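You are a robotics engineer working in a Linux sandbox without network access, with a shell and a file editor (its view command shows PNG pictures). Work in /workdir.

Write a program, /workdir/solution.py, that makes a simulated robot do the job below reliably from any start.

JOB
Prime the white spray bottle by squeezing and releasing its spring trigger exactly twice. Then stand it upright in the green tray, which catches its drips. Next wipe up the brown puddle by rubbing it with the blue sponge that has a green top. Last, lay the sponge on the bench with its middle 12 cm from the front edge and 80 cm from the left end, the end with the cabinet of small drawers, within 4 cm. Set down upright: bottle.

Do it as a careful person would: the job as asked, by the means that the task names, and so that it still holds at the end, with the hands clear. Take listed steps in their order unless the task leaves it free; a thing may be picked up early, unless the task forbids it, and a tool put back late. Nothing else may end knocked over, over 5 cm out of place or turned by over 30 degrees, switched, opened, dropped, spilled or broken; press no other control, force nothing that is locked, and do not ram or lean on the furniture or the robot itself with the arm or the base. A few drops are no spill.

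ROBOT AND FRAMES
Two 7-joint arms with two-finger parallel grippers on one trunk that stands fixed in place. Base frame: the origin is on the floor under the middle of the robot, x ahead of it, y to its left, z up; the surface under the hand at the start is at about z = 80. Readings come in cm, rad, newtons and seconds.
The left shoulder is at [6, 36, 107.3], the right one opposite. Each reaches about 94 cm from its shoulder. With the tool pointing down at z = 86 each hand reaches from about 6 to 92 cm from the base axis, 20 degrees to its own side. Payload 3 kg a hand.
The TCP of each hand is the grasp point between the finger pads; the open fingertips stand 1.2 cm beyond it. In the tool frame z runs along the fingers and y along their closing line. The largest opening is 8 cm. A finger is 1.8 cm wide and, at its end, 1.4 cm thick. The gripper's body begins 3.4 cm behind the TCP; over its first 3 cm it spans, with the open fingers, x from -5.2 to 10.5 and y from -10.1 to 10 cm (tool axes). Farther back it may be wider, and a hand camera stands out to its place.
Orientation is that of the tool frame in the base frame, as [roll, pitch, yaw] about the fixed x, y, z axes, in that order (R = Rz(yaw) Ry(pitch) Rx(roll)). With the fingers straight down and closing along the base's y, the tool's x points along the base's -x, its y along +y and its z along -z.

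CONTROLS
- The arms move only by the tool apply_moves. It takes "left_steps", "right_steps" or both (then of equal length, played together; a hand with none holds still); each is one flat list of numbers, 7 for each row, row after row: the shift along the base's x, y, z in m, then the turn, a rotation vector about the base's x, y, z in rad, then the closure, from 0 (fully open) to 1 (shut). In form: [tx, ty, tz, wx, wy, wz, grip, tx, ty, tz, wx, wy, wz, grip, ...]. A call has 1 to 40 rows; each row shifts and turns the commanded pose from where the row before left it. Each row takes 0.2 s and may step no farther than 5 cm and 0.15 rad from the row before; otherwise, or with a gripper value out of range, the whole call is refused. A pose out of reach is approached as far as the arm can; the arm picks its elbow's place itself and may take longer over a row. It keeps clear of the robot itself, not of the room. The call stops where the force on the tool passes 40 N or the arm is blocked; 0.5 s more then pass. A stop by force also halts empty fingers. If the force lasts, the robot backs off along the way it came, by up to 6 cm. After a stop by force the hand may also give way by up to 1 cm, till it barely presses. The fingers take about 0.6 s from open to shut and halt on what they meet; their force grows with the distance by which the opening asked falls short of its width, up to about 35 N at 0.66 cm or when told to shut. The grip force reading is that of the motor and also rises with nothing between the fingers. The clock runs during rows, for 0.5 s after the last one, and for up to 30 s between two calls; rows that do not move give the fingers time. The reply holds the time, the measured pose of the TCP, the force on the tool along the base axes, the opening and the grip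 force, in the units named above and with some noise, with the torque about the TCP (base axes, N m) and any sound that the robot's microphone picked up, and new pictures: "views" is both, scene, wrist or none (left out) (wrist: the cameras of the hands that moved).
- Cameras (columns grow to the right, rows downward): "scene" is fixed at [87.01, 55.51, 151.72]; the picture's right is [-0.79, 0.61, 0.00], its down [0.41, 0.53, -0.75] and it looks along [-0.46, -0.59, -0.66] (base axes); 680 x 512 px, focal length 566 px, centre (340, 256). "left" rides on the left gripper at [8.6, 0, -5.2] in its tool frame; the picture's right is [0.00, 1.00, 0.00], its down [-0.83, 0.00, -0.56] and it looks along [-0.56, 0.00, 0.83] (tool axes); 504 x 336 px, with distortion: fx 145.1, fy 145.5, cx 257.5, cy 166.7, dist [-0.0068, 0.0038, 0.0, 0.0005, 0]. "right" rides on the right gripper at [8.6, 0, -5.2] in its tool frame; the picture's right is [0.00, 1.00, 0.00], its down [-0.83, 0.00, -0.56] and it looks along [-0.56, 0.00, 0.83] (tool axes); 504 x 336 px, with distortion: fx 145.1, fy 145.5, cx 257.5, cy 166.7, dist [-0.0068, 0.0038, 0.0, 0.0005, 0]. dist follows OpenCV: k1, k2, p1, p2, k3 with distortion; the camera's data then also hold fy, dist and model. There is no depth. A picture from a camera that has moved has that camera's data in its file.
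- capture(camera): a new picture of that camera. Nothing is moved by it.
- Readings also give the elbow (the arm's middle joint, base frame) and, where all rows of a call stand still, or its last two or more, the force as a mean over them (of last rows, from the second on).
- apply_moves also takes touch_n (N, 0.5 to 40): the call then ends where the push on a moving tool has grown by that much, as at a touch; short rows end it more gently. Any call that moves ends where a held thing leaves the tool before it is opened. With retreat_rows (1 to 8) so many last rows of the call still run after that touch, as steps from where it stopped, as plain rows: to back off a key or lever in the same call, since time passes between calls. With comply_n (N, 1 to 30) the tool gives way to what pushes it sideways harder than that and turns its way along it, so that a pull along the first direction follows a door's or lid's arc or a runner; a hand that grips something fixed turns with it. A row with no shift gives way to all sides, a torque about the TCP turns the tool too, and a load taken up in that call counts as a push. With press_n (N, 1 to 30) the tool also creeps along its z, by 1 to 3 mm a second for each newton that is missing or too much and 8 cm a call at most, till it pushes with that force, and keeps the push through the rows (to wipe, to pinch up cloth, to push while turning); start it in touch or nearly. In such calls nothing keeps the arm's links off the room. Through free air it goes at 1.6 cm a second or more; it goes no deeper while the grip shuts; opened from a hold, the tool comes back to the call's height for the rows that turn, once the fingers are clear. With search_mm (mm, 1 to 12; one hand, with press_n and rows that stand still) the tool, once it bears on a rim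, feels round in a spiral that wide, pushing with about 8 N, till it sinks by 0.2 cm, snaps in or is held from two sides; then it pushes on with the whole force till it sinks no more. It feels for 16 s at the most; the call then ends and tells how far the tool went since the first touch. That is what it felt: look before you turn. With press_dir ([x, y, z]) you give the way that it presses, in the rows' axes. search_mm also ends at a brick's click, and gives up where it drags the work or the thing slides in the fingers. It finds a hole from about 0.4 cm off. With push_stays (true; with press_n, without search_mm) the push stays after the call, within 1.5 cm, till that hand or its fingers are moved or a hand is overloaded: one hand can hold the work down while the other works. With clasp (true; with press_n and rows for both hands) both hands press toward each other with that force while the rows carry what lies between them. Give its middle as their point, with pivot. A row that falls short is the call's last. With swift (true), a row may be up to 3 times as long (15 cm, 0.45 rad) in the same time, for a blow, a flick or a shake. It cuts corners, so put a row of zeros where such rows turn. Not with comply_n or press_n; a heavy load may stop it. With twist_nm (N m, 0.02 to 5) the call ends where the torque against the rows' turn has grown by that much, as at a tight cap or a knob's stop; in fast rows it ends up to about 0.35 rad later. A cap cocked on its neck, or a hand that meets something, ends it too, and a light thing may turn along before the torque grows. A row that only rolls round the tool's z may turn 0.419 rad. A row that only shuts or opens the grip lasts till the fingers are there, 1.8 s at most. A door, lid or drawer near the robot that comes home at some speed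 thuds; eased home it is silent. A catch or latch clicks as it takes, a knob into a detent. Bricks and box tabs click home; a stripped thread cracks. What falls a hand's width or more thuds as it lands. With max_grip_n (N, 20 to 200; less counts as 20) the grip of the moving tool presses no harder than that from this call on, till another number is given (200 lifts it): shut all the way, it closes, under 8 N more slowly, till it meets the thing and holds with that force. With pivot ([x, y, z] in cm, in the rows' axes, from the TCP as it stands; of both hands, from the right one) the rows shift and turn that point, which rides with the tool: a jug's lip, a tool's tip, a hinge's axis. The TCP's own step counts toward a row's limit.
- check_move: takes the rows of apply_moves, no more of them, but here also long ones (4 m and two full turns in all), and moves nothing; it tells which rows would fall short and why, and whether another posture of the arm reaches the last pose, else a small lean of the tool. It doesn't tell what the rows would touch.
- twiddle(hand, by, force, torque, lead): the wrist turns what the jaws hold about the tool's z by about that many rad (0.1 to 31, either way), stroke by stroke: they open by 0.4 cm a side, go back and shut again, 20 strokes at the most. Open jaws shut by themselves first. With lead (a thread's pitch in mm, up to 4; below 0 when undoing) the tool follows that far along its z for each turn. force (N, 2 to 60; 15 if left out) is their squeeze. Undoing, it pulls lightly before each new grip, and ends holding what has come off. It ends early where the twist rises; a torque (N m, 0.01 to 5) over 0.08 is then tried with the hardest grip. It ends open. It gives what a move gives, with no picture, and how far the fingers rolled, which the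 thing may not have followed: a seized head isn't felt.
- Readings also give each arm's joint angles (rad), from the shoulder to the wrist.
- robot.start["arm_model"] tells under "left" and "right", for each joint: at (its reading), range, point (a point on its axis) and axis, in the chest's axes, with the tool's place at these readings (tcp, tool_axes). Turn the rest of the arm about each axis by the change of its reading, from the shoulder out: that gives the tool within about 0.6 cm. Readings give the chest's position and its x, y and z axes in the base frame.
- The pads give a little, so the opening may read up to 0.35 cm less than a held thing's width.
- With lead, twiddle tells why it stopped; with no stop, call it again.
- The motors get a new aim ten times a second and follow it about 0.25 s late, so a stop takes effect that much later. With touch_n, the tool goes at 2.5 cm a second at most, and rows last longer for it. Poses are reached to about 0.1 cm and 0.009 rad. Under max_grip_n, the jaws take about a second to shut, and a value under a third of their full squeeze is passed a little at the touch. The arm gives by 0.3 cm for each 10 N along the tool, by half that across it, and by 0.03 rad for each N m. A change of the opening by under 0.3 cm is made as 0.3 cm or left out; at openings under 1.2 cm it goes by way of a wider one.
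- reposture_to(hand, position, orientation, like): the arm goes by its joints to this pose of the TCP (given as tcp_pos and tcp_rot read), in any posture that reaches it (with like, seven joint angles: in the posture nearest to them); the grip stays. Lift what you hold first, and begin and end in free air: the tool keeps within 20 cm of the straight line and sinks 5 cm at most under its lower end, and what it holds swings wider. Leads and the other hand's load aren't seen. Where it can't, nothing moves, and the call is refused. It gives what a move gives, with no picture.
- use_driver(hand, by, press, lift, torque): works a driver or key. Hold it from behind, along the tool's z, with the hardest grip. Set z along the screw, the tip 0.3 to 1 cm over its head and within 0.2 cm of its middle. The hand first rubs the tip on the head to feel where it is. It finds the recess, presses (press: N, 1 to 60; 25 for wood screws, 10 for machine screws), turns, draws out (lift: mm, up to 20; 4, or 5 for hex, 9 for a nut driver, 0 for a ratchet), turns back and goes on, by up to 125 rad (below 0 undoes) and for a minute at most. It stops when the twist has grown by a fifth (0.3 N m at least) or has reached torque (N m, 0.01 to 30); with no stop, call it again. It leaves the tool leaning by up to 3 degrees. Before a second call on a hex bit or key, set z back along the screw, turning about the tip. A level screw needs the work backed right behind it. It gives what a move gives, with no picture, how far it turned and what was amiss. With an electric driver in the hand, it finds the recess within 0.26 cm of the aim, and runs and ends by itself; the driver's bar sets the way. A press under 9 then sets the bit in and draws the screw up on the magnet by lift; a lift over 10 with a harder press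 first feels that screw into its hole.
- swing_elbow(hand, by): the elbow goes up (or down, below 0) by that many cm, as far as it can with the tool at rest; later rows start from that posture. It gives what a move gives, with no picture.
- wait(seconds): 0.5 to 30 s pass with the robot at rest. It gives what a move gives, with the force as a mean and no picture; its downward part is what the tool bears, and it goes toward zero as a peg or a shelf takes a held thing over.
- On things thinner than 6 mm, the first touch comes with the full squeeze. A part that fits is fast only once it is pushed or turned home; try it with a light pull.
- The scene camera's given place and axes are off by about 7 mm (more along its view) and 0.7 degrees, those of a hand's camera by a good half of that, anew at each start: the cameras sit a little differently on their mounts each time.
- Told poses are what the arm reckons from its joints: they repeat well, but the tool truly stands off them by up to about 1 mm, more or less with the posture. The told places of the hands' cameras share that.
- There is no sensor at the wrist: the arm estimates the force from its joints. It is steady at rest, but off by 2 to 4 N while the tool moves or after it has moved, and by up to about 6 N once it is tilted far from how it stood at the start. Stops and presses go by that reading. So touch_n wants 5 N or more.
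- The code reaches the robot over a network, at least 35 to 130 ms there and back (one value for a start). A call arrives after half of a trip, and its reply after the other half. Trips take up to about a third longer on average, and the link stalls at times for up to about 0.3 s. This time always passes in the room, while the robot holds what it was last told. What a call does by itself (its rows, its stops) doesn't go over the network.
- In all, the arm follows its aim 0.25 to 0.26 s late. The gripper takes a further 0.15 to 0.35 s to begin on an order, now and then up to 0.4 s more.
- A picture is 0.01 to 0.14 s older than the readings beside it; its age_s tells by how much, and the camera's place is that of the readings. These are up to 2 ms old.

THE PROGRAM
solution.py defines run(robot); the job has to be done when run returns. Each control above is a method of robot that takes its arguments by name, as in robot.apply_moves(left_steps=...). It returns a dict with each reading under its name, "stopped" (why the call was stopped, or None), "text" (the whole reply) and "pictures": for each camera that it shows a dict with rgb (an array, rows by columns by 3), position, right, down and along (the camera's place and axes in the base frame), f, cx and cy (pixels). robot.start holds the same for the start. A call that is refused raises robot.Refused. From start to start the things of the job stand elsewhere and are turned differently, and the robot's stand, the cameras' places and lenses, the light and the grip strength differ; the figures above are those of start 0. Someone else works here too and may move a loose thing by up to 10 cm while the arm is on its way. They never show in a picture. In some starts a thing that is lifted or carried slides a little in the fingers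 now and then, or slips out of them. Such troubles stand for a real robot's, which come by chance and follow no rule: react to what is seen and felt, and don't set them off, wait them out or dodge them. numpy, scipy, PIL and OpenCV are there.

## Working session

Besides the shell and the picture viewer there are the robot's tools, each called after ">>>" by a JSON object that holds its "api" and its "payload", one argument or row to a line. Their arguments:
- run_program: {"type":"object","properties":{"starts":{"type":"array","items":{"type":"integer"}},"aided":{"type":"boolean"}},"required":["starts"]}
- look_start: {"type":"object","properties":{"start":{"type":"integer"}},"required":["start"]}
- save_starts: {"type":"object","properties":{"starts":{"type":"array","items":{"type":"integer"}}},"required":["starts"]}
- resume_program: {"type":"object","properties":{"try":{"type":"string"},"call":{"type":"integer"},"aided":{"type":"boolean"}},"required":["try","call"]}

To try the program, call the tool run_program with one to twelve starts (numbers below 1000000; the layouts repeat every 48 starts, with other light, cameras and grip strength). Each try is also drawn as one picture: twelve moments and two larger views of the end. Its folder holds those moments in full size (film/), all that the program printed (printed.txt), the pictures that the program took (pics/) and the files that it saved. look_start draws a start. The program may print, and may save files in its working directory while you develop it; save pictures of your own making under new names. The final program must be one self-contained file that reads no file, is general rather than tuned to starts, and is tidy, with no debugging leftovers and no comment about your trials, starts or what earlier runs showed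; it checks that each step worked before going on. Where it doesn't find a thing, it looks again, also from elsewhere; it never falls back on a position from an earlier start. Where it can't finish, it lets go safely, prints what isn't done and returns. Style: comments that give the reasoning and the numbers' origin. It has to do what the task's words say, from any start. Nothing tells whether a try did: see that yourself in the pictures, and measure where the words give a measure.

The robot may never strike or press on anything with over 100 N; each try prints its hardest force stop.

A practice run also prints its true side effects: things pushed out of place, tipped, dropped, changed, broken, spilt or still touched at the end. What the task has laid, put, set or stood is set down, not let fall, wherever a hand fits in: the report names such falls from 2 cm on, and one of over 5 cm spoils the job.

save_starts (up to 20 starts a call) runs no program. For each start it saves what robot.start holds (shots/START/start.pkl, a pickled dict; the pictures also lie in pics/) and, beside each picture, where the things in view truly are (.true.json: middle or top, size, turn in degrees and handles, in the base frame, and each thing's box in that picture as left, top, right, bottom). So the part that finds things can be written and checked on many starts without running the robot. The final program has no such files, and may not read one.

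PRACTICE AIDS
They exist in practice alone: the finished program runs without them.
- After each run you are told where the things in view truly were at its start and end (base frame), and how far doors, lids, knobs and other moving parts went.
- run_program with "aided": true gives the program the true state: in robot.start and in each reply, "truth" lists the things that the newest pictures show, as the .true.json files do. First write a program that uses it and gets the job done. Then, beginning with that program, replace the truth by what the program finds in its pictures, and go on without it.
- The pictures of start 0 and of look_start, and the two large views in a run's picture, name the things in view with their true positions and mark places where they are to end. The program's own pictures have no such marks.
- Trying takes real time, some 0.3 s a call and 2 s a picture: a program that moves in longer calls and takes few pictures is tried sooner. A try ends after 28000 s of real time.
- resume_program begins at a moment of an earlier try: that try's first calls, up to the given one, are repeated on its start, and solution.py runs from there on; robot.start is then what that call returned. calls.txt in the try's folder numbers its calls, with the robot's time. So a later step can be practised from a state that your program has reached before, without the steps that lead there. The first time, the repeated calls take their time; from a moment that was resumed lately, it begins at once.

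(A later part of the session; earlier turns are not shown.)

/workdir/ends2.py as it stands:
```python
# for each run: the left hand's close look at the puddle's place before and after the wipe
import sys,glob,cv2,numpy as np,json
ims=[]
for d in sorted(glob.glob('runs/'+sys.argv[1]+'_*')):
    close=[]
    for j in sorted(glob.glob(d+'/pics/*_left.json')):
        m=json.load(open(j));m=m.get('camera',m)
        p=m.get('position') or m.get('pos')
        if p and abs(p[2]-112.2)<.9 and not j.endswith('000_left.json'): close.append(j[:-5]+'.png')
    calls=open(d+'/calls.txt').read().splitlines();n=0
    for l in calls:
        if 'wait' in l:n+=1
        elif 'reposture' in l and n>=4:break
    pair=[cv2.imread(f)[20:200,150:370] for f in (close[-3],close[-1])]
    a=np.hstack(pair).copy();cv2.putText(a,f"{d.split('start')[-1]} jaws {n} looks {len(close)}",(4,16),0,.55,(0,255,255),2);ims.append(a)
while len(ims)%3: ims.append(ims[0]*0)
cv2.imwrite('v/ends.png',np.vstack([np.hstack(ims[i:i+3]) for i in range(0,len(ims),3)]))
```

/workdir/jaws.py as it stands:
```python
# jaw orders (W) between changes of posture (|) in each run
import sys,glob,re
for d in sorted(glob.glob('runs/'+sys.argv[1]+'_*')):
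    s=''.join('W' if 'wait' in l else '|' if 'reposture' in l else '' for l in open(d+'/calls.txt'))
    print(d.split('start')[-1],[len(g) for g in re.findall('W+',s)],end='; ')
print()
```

View /workdir/v/ends028.png

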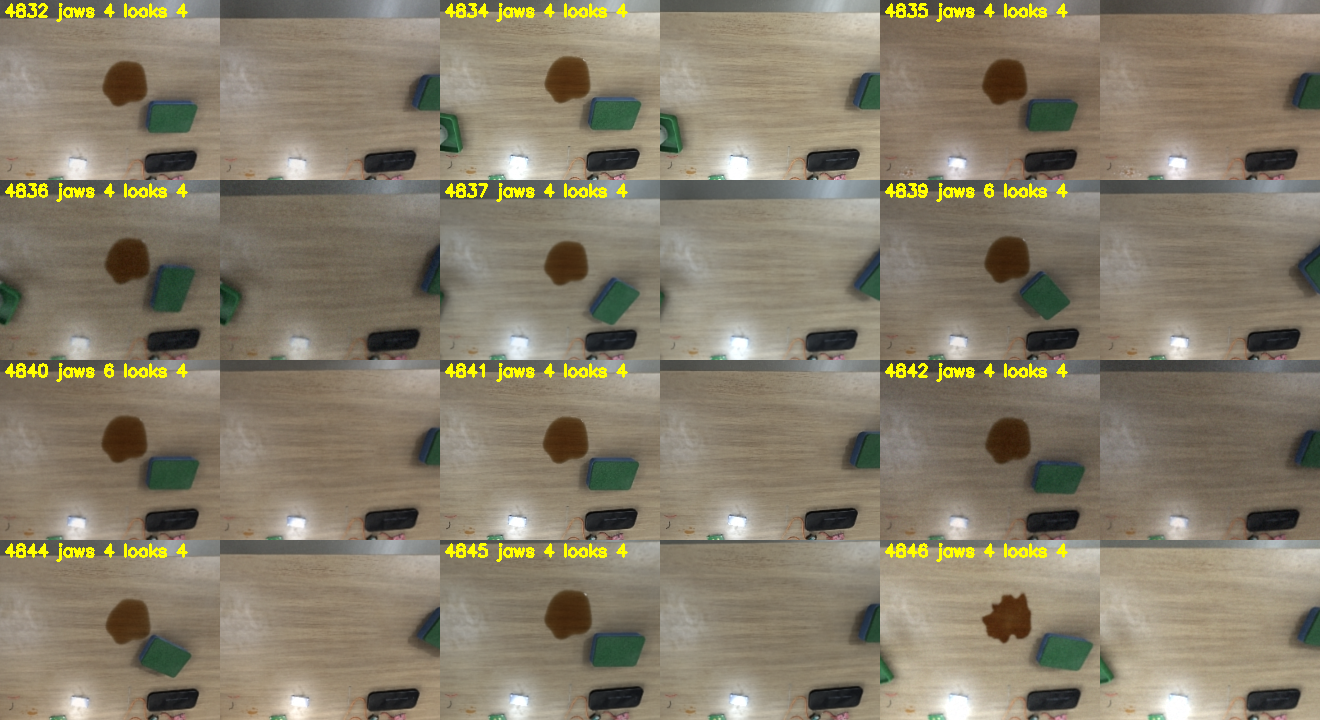

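>>> {"api": "run_program", "payload": {
  "starts": [96047,96011,96007,96013,96028,96001,96004,96014,96017,96043,96059,96033]
}}

```text
start 96047: the program ran to its end; ended at 206 s after 130 calls; force stops 0; side effects: none; picture: runs/029_start96047/film.png
truly, at the start (base frame, cm): bench cleaner bottle trigger middle [77.2, -7.1, 98.0], turned to -0.0 degrees (shut 0.0, open 20.0); bench cleaner bottle middle [74.1, -6.7, 91.2], turned 171.0 degrees; passed parts tray top [67.2, -48.4, 80.3], turned -5.0 degrees; sponge middle [72.0, 20.0, 81.6]; workbench front strip top [67.5, 20.0, 80.0], turned -90.0 degrees; passed parts tray middle [67.2, -48.4, 81.1], turned -5.0 degrees; power bank middle [86.1, 23.7, 80.7], turned -85.0 degrees; servo lead middle [91.7, 13.7, 80.3]
truly, at the end (base frame, cm): bench cleaner bottle trigger middle [70.7, -48.7, 98.4], turned to -0.0 degrees (shut 0.0, open 20.0); bench cleaner bottle middle [67.6, -48.4, 91.6], turned 175.0 degrees; passed parts tray top [67.2, -48.4, 80.3], turned -5.0 degrees; sponge middle [66.9, 29.4, 81.6]; workbench front strip top [67.5, 20.0, 80.0], turned -90.0 degrees
truly, parts that move: bench cleaner bottle trigger turns from 0 (shut) to 20 (open) degrees: -0 at the start, -0 to 20 on the way, -0 at the end; soldering station switch turns from 0 (shut) to 24 (open) degrees: -0 at the start, -0 to -0 on the way, -0 at the end; number two servo shaft turns from -90 (shut) to 90 (open) degrees: 20 at the start, 20 to 20 on the way, 20 at the end
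Done.

start 96011: the program ran to its end; ended at 267 s after 174 calls; force stops 0; side effects: none; picture: runs/029_start96011/film.png
truly, at the start (base frame, cm): bench cleaner bottle trigger middle [57.6, -30.1, 98.0], turned to -0.0 degrees (shut 0.0, open 20.0); bench cleaner bottle middle [58.1, -27.1, 91.2], turned 79.0 degrees; passed parts tray top [68.1, -52.9, 80.3], turned -70.0 degrees; sponge middle [67.0, 20.0, 81.6]; workbench front strip top [62.5, 20.0, 80.0], turned -90.0 degrees; cable tie middle [81.6, 11.5, 80.2], turned 91.0 degrees; power bank middle [81.1, 23.7, 80.7], turned -84.0 degrees; splitter board middle [81.5, -2.5, 80.4], turned -102.0 degrees; servo lead middle [86.7, 13.7, 80.3]; number two micro servo middle [88.5, 19.8, 80.6], turned -39.0 degrees
truly, at the end (base frame, cm): bench cleaner bottle trigger middle [69.3, -56.3, 98.4], turned to -0.0 degrees (shut 0.0, open 20.0); bench cleaner bottle middle [68.2, -53.4, 91.6], turned 110.0 degrees; passed parts tray top [68.1, -52.9, 80.3], turned -70.0 degrees; sponge middle [62.2, 29.7, 81.6]; workbench front strip top [62.5, 20.0, 80.0], turned -90.0 degrees; power bank middle [81.1, 23.7, 80.7], turned -84.0 degrees
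truly, parts that move: bench cleaner bottle trigger turns from 0 (shut) to 20 (open) degrees: -0 at the start, -0 to 20 on the way, -0 at the end; number two servo shaft turns from -90 (shut) to 90 (open) degrees: 20 at the start, 20 to 20 on the way, 20 at the end
While standing the bottle in the tray: the bottle has slid in the fingers and needs a new grip
Done.

start 96007: the program ran to its end; ended at 237 s after 154 calls; force stops 0; side effects: none; picture: runs/029_start96007/film.png
truly, at the start (base frame, cm): bench cleaner bottle trigger middle [52.5, -26.4, 98.0], turned to -0.0 degrees (shut 0.0, open 20.0); bench cleaner bottle middle [52.7, -29.5, 91.2], turned -86.0 degrees; passed parts tray top [65.6, -16.9, 80.3], turned -97.0 degrees; sponge middle [67.0, 15.0, 81.6]; workbench front strip top [62.5, 15.0, 80.0], turned -90.0 degrees; passed parts tray middle [65.6, -16.9, 81.1], turned -97.0 degrees; power bank middle [81.1, 18.7, 80.7], turned -84.0 degrees; wire offcut middle [80.0, -26.1, 80.1], turned -80.0 degrees
truly, at the end (base frame, cm): bench cleaner bottle trigger middle [66.1, -14.0, 98.4], turned to -0.0 degrees (shut 0.0, open 20.0); bench cleaner bottle middle [65.7, -17.0, 91.6], turned -97.0 degrees; passed parts tray top [65.6, -16.9, 80.3], turned -97.0 degrees; sponge middle [62.2, 25.6, 81.6]; workbench front strip top [62.5, 15.0, 80.0], turned -90.0 degrees; power bank middle [81.1, 18.7, 80.7], turned -84.0 degrees
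truly, parts that move: bench cleaner bottle trigger turns from 0 (shut) to 20 (open) degrees: -0 at the start, -0 to 20 on the way, -0 at the end; number two servo shaft turns from -90 (shut) to 90 (open) degrees: 20 at the start, 20 to 20 on the way, 20 at the end
Done.

start 96013: the program ran to its end; ended at 199 s after 126 calls; force stops 0; side effects: none; picture: runs/029_start96013/film.png
truly, at the start (base frame, cm): bench cleaner bottle trigger middle [79.6, 8.5, 98.0], turned to -0.0 degrees (shut 0.0, open 20.0); bench cleaner bottle middle [78.9, 5.5, 91.2], turned -104.0 degrees; passed parts tray top [67.3, -19.1, 80.3], turned 30.0 degrees; sponge middle [72.0, 20.0, 81.6]; workbench front strip top [67.5, 20.0, 80.0], turned -90.0 degrees; passed parts tray middle [67.3, -19.1, 81.1], turned 30.0 degrees; wire offcut middle [85.0, -21.1, 80.1], turned -80.0 degrees
truly, at the end (base frame, cm): bench cleaner bottle trigger middle [64.5, -20.8, 98.4], turned to -0.0 degrees (shut 0.0, open 20.0); bench cleaner bottle middle [67.2, -19.2, 91.6], turned 30.0 degrees; passed parts tray top [67.3, -19.1, 80.3], turned 30.0 degrees; sponge middle [67.0, 29.5, 81.6]; workbench front strip top [67.5, 20.0, 80.0], turned -90.0 degrees
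truly, parts that move: bench cleaner bottle trigger turns from 0 (shut) to 20 (open) degrees: -0 at the start, -0 to 20 on the way, -0 at the end; number two servo shaft turns from -90 (shut) to 90 (open) degrees: 20 at the start, 20 to 20 on the way, 20 at the end
Done.

start 96028: the program ran to its end; ended at 192 s after 121 calls; force stops 0; side effects: none; picture: runs/029_start96028/film.png
truly, at the start (base frame, cm): bench cleaner bottle trigger middle [85.3, -24.2, 98.0], turned to -0.0 degrees (shut 0.0, open 20.0); bench cleaner bottle middle [84.2, -27.1, 91.2], turned -111.0 degrees; passed parts tray top [69.0, -30.4, 80.3], turned -164.0 degrees; sponge middle [78.3, 14.1, 81.6]; workbench front strip top [72.5, 15.0, 80.0], turned -90.0 degrees; passed parts tray middle [69.0, -30.4, 81.1], turned -164.0 degrees
truly, at the end (base frame, cm): bench cleaner bottle trigger middle [72.0, -29.4, 98.4], turned to -0.0 degrees (shut 0.0, open 20.0); bench cleaner bottle middle [69.1, -30.3, 91.6], turned -164.0 degrees; passed parts tray top [69.0, -30.4, 80.3], turned -164.0 degrees; sponge middle [72.3, 25.2, 81.6]; workbench front strip top [72.5, 15.0, 80.0], turned -90.0 degrees
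truly, parts that move: bench cleaner bottle trigger turns from 0 (shut) to 20 (open) degrees: -0 at the start, -0 to 20 on the way, -0 at the end; soldering station switch turns from 0 (shut) to 24 (open) degrees: -0 at the start, -0 to -0 on the way, -0 at the end
Done.

start 96001: the program ran to its end; ended at 200 s after 126 calls; force stops 0; side effects: none; picture: runs/029_start96001/film.png
truly, at the start (base frame, cm): bench cleaner bottle trigger middle [63.3, -9.3, 98.0], turned to -0.0 degrees (shut 0.0, open 20.0); bench cleaner bottle middle [64.7, -12.1, 91.2], turned -63.0 degrees; passed parts tray top [71.1, -46.8, 80.3], turned -72.0 degrees; sponge middle [72.3, 13.2, 81.6]; workbench front strip top [67.5, 15.0, 80.0], turned -90.0 degrees; passed parts tray middle [71.1, -46.8, 81.1], turned -72.0 degrees; wire offcut middle [88.5, -28.1, 80.1], turned -30.0 degrees; splitter board middle [86.5, -7.5, 80.4], turned -102.0 degrees; soldering iron middle [97.3, -38.0, 84.0], turned -90.0 degrees; power bank middle [86.1, 18.7, 80.7], turned -85.0 degrees
truly, at the end (base frame, cm): bench cleaner bottle trigger middle [69.7, -43.6, 98.4], turned to -0.0 degrees (shut 0.0, open 20.0); bench cleaner bottle middle [70.7, -46.5, 91.6], turned -72.0 degrees; passed parts tray top [71.1, -46.8, 80.3], turned -72.0 degrees; sponge middle [67.1, 25.1, 81.6]; workbench front strip top [67.5, 15.0, 80.0], turned -90.0 degrees
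truly, parts that move: bench cleaner bottle trigger turns from 0 (shut) to 20 (open) degrees: -0 at the start, -0 to 20 on the way, -0 at the end
Done.

start 96004: the program ran to its end; ended at 190 s after 120 calls; force stops 0; side effects: none; picture: runs/029_start96004/film.png
truly, at the start (base frame, cm): bench cleaner bottle trigger middle [61.9, -14.9, 98.0], turned to -0.0 degrees (shut 0.0, open 20.0); bench cleaner bottle middle [59.5, -13.0, 91.2], turned 143.0 degrees; passed parts tray top [69.6, -39.2, 80.3], turned -57.0 degrees; sponge middle [71.1, 13.6, 81.6]; workbench front strip top [67.5, 15.0, 80.0], turned -90.0 degrees; passed parts tray middle [69.6, -39.2, 81.1], turned -57.0 degrees; power bank middle [86.1, 18.7, 80.7], turned -85.0 degrees; small nylon gear middle [88.0, 37.0, 80.4], turned -90.0 degrees; cable tie middle [86.6, 6.5, 80.2], turned 91.0 degrees
truly, at the end (base frame, cm): bench cleaner bottle trigger middle [71.4, -41.9, 98.4], turned to -0.0 degrees (shut 0.0, open 20.0); bench cleaner bottle middle [69.7, -39.4, 91.6], turned 123.0 degrees; passed parts tray top [69.6, -39.2, 80.3], turned -57.0 degrees; sponge middle [67.1, 25.0, 81.6]; workbench front strip top [67.5, 15.0, 80.0], turned -90.0 degrees
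truly, parts that move: bench cleaner bottle trigger turns from 0 (shut) to 20 (open) degrees: -0 at the start, -0 to 20 on the way, -0 at the end
Done.

start 96014: the program ran to its end; ended at 206 s after 128 calls; force stops 0; side effects: none; picture: runs/029_start96014/film.png
truly, at the start (base frame, cm): bench cleaner bottle trigger middle [70.8, 13.8, 98.0], turned to -0.0 degrees (shut 0.0, open 20.0); bench cleaner bottle middle [70.9, 10.7, 91.2], turned -89.0 degrees; passed parts tray top [60.1, -43.3, 80.3], turned -74.0 degrees; sponge middle [67.0, 25.0, 81.6]; workbench front strip top [62.5, 25.0, 80.0], turned -90.0 degrees; soldering iron middle [92.3, -28.0, 84.0], turned -90.0 degrees; power bank middle [81.1, 28.7, 80.7], turned -85.0 degrees; passed parts tray middle [60.1, -43.3, 81.1], turned -74.0 degrees; splitter board middle [81.5, 2.5, 80.4], turned -102.0 degrees; splitter board middle [89.0, -5.0, 80.4], turned -82.0 degrees; cable tie middle [81.6, 16.5, 80.2], turned 91.0 degrees; iron stand middle [93.0, -28.0, 82.5], turned -90.0 degrees; iron cord middle [89.1, -38.2, 80.8]; solder reel middle [96.7, -13.9, 81.2], turned -100.0 degrees; brass standoff middle [79.7, 53.3, 80.2], turned -50.0 degrees; servo lead middle [86.7, 18.7, 80.3]
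truly, at the end (base frame, cm): bench cleaner bottle trigger middle [59.3, -40.3, 98.4], turned to -0.0 degrees (shut 0.0, open 20.0); bench cleaner bottle middle [60.1, -43.3, 91.6], turned -75.0 degrees; passed parts tray top [60.1, -43.3, 80.3], turned -74.0 degrees; sponge middle [62.3, 34.3, 81.6]; workbench front strip top [62.5, 25.0, 80.0], turned -90.0 degrees; cable tie middle [81.6, 16.5, 80.2], turned 91.0 degrees
truly, parts that move: bench cleaner bottle trigger turns from 0 (shut) to 20 (open) degrees: -0 at the start, -0 to 20 on the way, -0 at the end; number two servo shaft turns from -90 (shut) to 90 (open) degrees: 20 at the start, 20 to 20 on the way, 20 at the end
Done.

start 96017: the program ran to its end; ended at 188 s after 127 calls; force stops 0; side effects: none; picture: runs/029_start96017/film.png
truly, at the start (base frame, cm): bench cleaner bottle trigger middle [74.6, 1.4, 98.0], turned to -0.0 degrees (shut 0.0, open 20.0); bench cleaner bottle middle [77.3, -0.2, 91.2], turned -31.0 degrees; passed parts tray top [64.6, -27.0, 80.3], turned 67.0 degrees; sponge middle [70.6, 19.8, 81.6]; workbench front strip top [67.5, 20.0, 80.0], turned -90.0 degrees; passed parts tray middle [64.6, -27.0, 81.1], turned 67.0 degrees; soldering iron middle [97.3, -33.0, 84.0], turned -90.0 degrees; splitter board middle [86.5, -2.5, 80.4], turned -102.0 degrees; power bank middle [86.1, 23.7, 80.7], turned -85.0 degrees; splitter board middle [94.0, -10.0, 80.4], turned -82.0 degrees
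truly, at the end (base frame, cm): bench cleaner bottle trigger middle [63.2, -30.8, 98.4], turned to -0.0 degrees (shut 0.0, open 20.0); bench cleaner bottle middle [64.4, -27.9, 91.6], turned 67.0 degrees; passed parts tray top [64.6, -27.0, 80.3], turned 67.0 degrees; sponge middle [67.0, 29.6, 81.6]; workbench front strip top [67.5, 20.0, 80.0], turned -90.0 degrees
truly, parts that move: bench cleaner bottle trigger turns from 0 (shut) to 20 (open) degrees: -0 at the start, -0 to 20 on the way, -0 at the end
Done.

start 96043: the program ran to its end; ended at 188 s after 126 calls; force stops 0; side effects: none; picture: runs/029_start96043/film.png
truly, at the start (base frame, cm): bench cleaner bottle trigger middle [64.2, -9.9, 98.0], turned to -0.0 degrees (shut 0.0, open 20.0); bench cleaner bottle middle [67.2, -9.1, 91.2], turned 15.0 degrees; passed parts tray top [71.7, -46.3, 80.3], turned -24.0 degrees; sponge middle [77.0, 20.0, 81.6]; workbench front strip top [72.5, 20.0, 80.0], turned -90.0 degrees; power bank middle [91.1, 23.7, 80.7], turned -85.0 degrees; passed parts tray middle [71.7, -46.3, 81.1], turned -24.0 degrees; cable tie middle [91.6, 11.5, 80.2], turned 91.0 degrees
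truly, at the end (base frame, cm): bench cleaner bottle trigger middle [68.6, -44.7, 98.4], turned to -0.0 degrees (shut 0.0, open 20.0); bench cleaner bottle middle [71.4, -46.0, 91.6], turned -25.0 degrees; passed parts tray top [71.7, -46.3, 80.3], turned -24.0 degrees; sponge middle [72.2, 29.3, 81.6]; workbench front strip top [72.5, 20.0, 80.0], turned -90.0 degrees
truly, parts that move: bench cleaner bottle trigger turns from 0 (shut) to 20 (open) degrees: -0 at the start, -0 to 20 on the way, -0 at the end; number two servo shaft turns from -90 (shut) to 90 (open) degrees: 20 at the start, 20 to 20 on the way, 20 at the end
Done.

start 96059: the program ran to its end; ended at 240 s after 145 calls; force stops 0; side effects: none; picture: runs/029_start96059/film.png
truly, at the start (base frame, cm): bench cleaner bottle trigger middle [57.6, -30.1, 98.0], turned to -0.0 degrees (shut 0.0, open 20.0); bench cleaner bottle middle [58.1, -27.1, 91.2], turned 79.0 degrees; passed parts tray top [68.1, -52.9, 80.3], turned -70.0 degrees; sponge middle [67.0, 20.0, 81.6]; workbench front strip top [62.5, 20.0, 80.0], turned -90.0 degrees; cable tie middle [81.6, 11.5, 80.2], turned 91.0 degrees; power bank middle [81.1, 23.7, 80.7], turned -84.0 degrees; servo lead middle [86.7, 13.7, 80.3]; splitter board middle [81.5, -2.5, 80.4], turned -102.0 degrees; number two micro servo middle [88.5, 19.8, 80.6], turned -39.0 degrees; big speed controller middle [88.5, 27.9, 80.5], turned -63.0 degrees
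truly, at the end (base frame, cm): bench cleaner bottle trigger middle [69.3, -56.1, 98.4], turned to -0.0 degrees (shut 0.0, open 20.0); bench cleaner bottle middle [68.2, -53.2, 91.6], turned 110.0 degrees; passed parts tray top [68.1, -52.9, 80.3], turned -70.0 degrees; sponge middle [61.8, 29.1, 81.6]; workbench front strip top [62.5, 20.0, 80.0], turned -90.0 degrees; power bank middle [81.1, 23.7, 80.7], turned -84.0 degrees
truly, parts that move: bench cleaner bottle trigger turns from 0 (shut) to 20 (open) degrees: -0 at the start, -0 to 20 on the way, -0 at the end; number two servo shaft turns from -90 (shut) to 90 (open) degrees: 20 at the start, 20 to 20 on the way, 20 at the end
While standing the bottle in the tray: the bottle has slid in the fingers and needs a new grip
Done.

start 96033: the program ran to its end; ended at 191 s after 127 calls; force stops 0; side effects: none; picture: runs/029_start96033/film.png
truly, at the start (base frame, cm): bench cleaner bottle trigger middle [54.0, 0.7, 98.0], turned to -0.0 degrees (shut 0.0, open 20.0); bench cleaner bottle middle [56.7, -0.7, 91.2], turned -27.0 degrees; passed parts tray top [56.8, -23.9, 80.3], turned 6.0 degrees; sponge middle [65.9, 24.4, 81.6]; workbench front strip top [62.5, 25.0, 80.0], turned -90.0 degrees; passed parts tray middle [56.8, -23.9, 81.1], turned 6.0 degrees; soldering iron middle [92.3, -28.0, 84.0], turned -90.0 degrees; iron cord middle [89.1, -38.2, 80.8]; iron stand middle [93.0, -28.0, 82.5], turned -90.0 degrees; power bank middle [81.1, 28.7, 80.7], turned -85.0 degrees; splitter board middle [89.0, -5.0, 80.4], turned -82.0 degrees; splitter board middle [81.5, 2.5, 80.4], turned -102.0 degrees; small nylon gear middle [83.0, 47.0, 80.4], turned -90.0 degrees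; solder reel middle [96.7, -13.9, 81.2], turned -100.0 degrees; cable tie middle [81.6, 16.5, 80.2], turned 91.0 degrees
truly, at the end (base frame, cm): bench cleaner bottle trigger middle [53.4, -24.1, 98.4], turned to -0.0 degrees (shut 0.0, open 20.0); bench cleaner bottle middle [56.4, -23.7, 91.6], turned 6.0 degrees; passed parts tray top [56.8, -23.9, 80.3], turned 6.0 degrees; sponge middle [61.9, 34.8, 81.6]; workbench front strip top [62.5, 25.0, 80.0], turned -90.0 degrees; cable tie middle [81.6, 16.5, 80.2], turned 91.0 degrees
truly, parts that move: bench cleaner bottle trigger turns from 0 (shut) to 20 (open) degrees: -0 at the start, -0 to 20 on the way, -0 at the end
Done.
```

```bash
cd /workdir && sed -i 's/    calls=open(d+.\/calls.txt.).read().splitlines();n=0/    if len(close)<4: continue\n&/' ends2.py && python3 ends2.py 024 && cp v/ends.png v/e24.png && python3 ends2.py 029 && python3 -c "
import cv2,numpy as np
a=np.vstack([cv2.imread('v/ends.png'),cv2.imread('v/e24.png')]);cv2.imwrite('v/a.png',cv2.resize(a,None,fx=.8,fy=.8,interpolation=cv2.INTER_AREA))"
python3 jaws.py 029
md5sum solution.py runs/027_start1451/solution.py runs/029_start96033/solution.py
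grep -c -E 'open\(|pickle|truth|INJECT|_log' solution.py
for r in 027 028 029; do grep -l slid runs/${r}_*/printed.txt | wc -l; done; cat runs/02[789]_*/printed.txt | sort | uniq -c
```

```text
96001 [4, 2, 2]; 96004 [4, 2, 2]; 96007 [2, 4, 2, 2]; 96011 [2, 4, 2, 2, 2]; 96013 [4, 2, 2]; 96014 [4, 2, 2]; 96017 [4, 2, 2]; 96028 [4, 2, 2]; 96033 [4, 2, 2]; 96043 [4, 2, 2]; 96047 [4, 2, 2]; 96059 [4, 2, 2, 2]; 
810144908a51913463529559445c523f  solution.py
810144908a51913463529559445c523f  runs/027_start1451/solution.py
810144908a51913463529559445c523f  runs/029_start96033/solution.py
0
3
1
2
     36 Done.
      8 While standing the bottle in the tray: the bottle has slid in the fingers and needs a new grip
```

View /workdir/v/a.png

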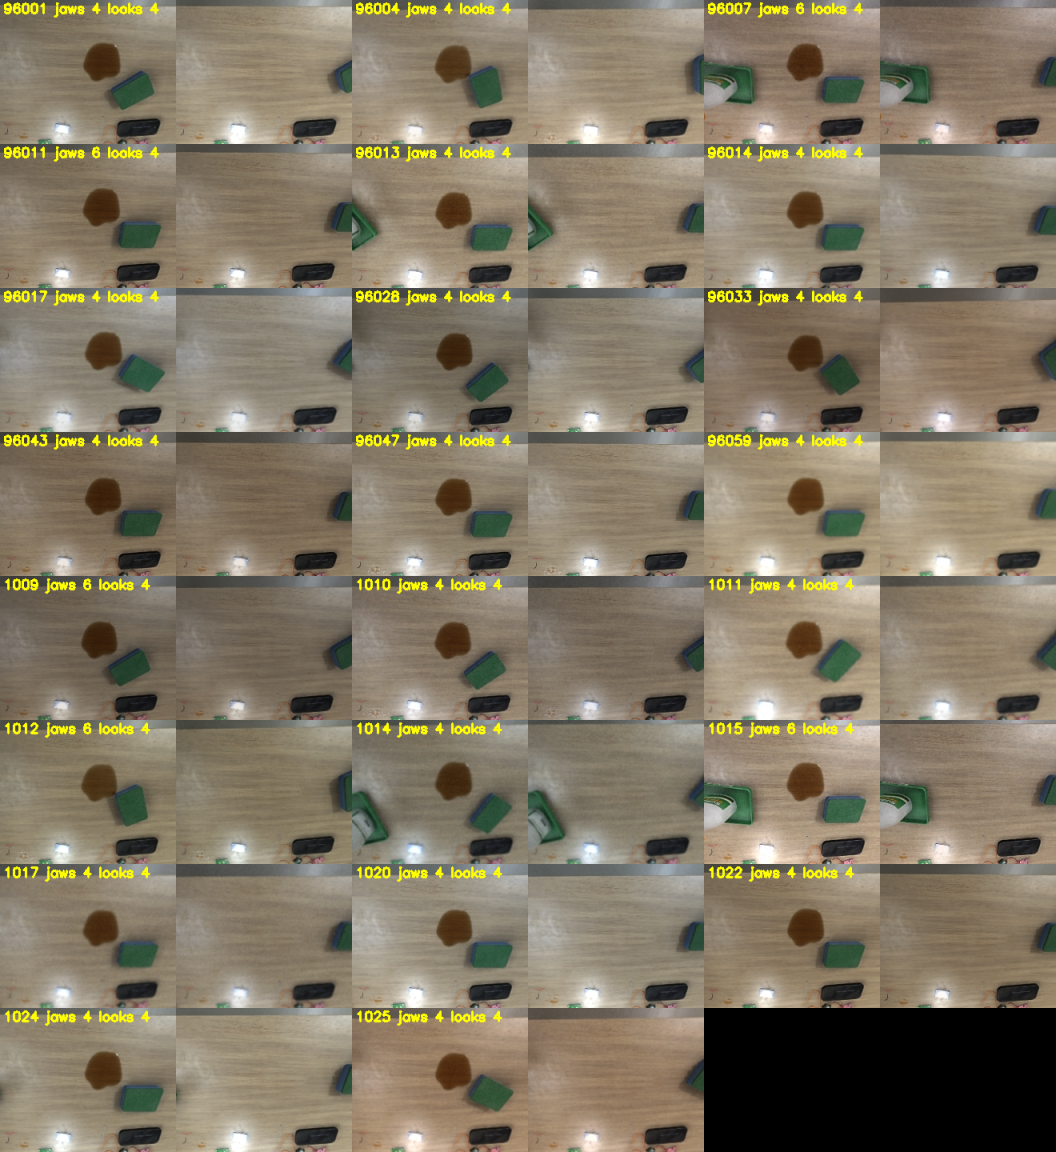

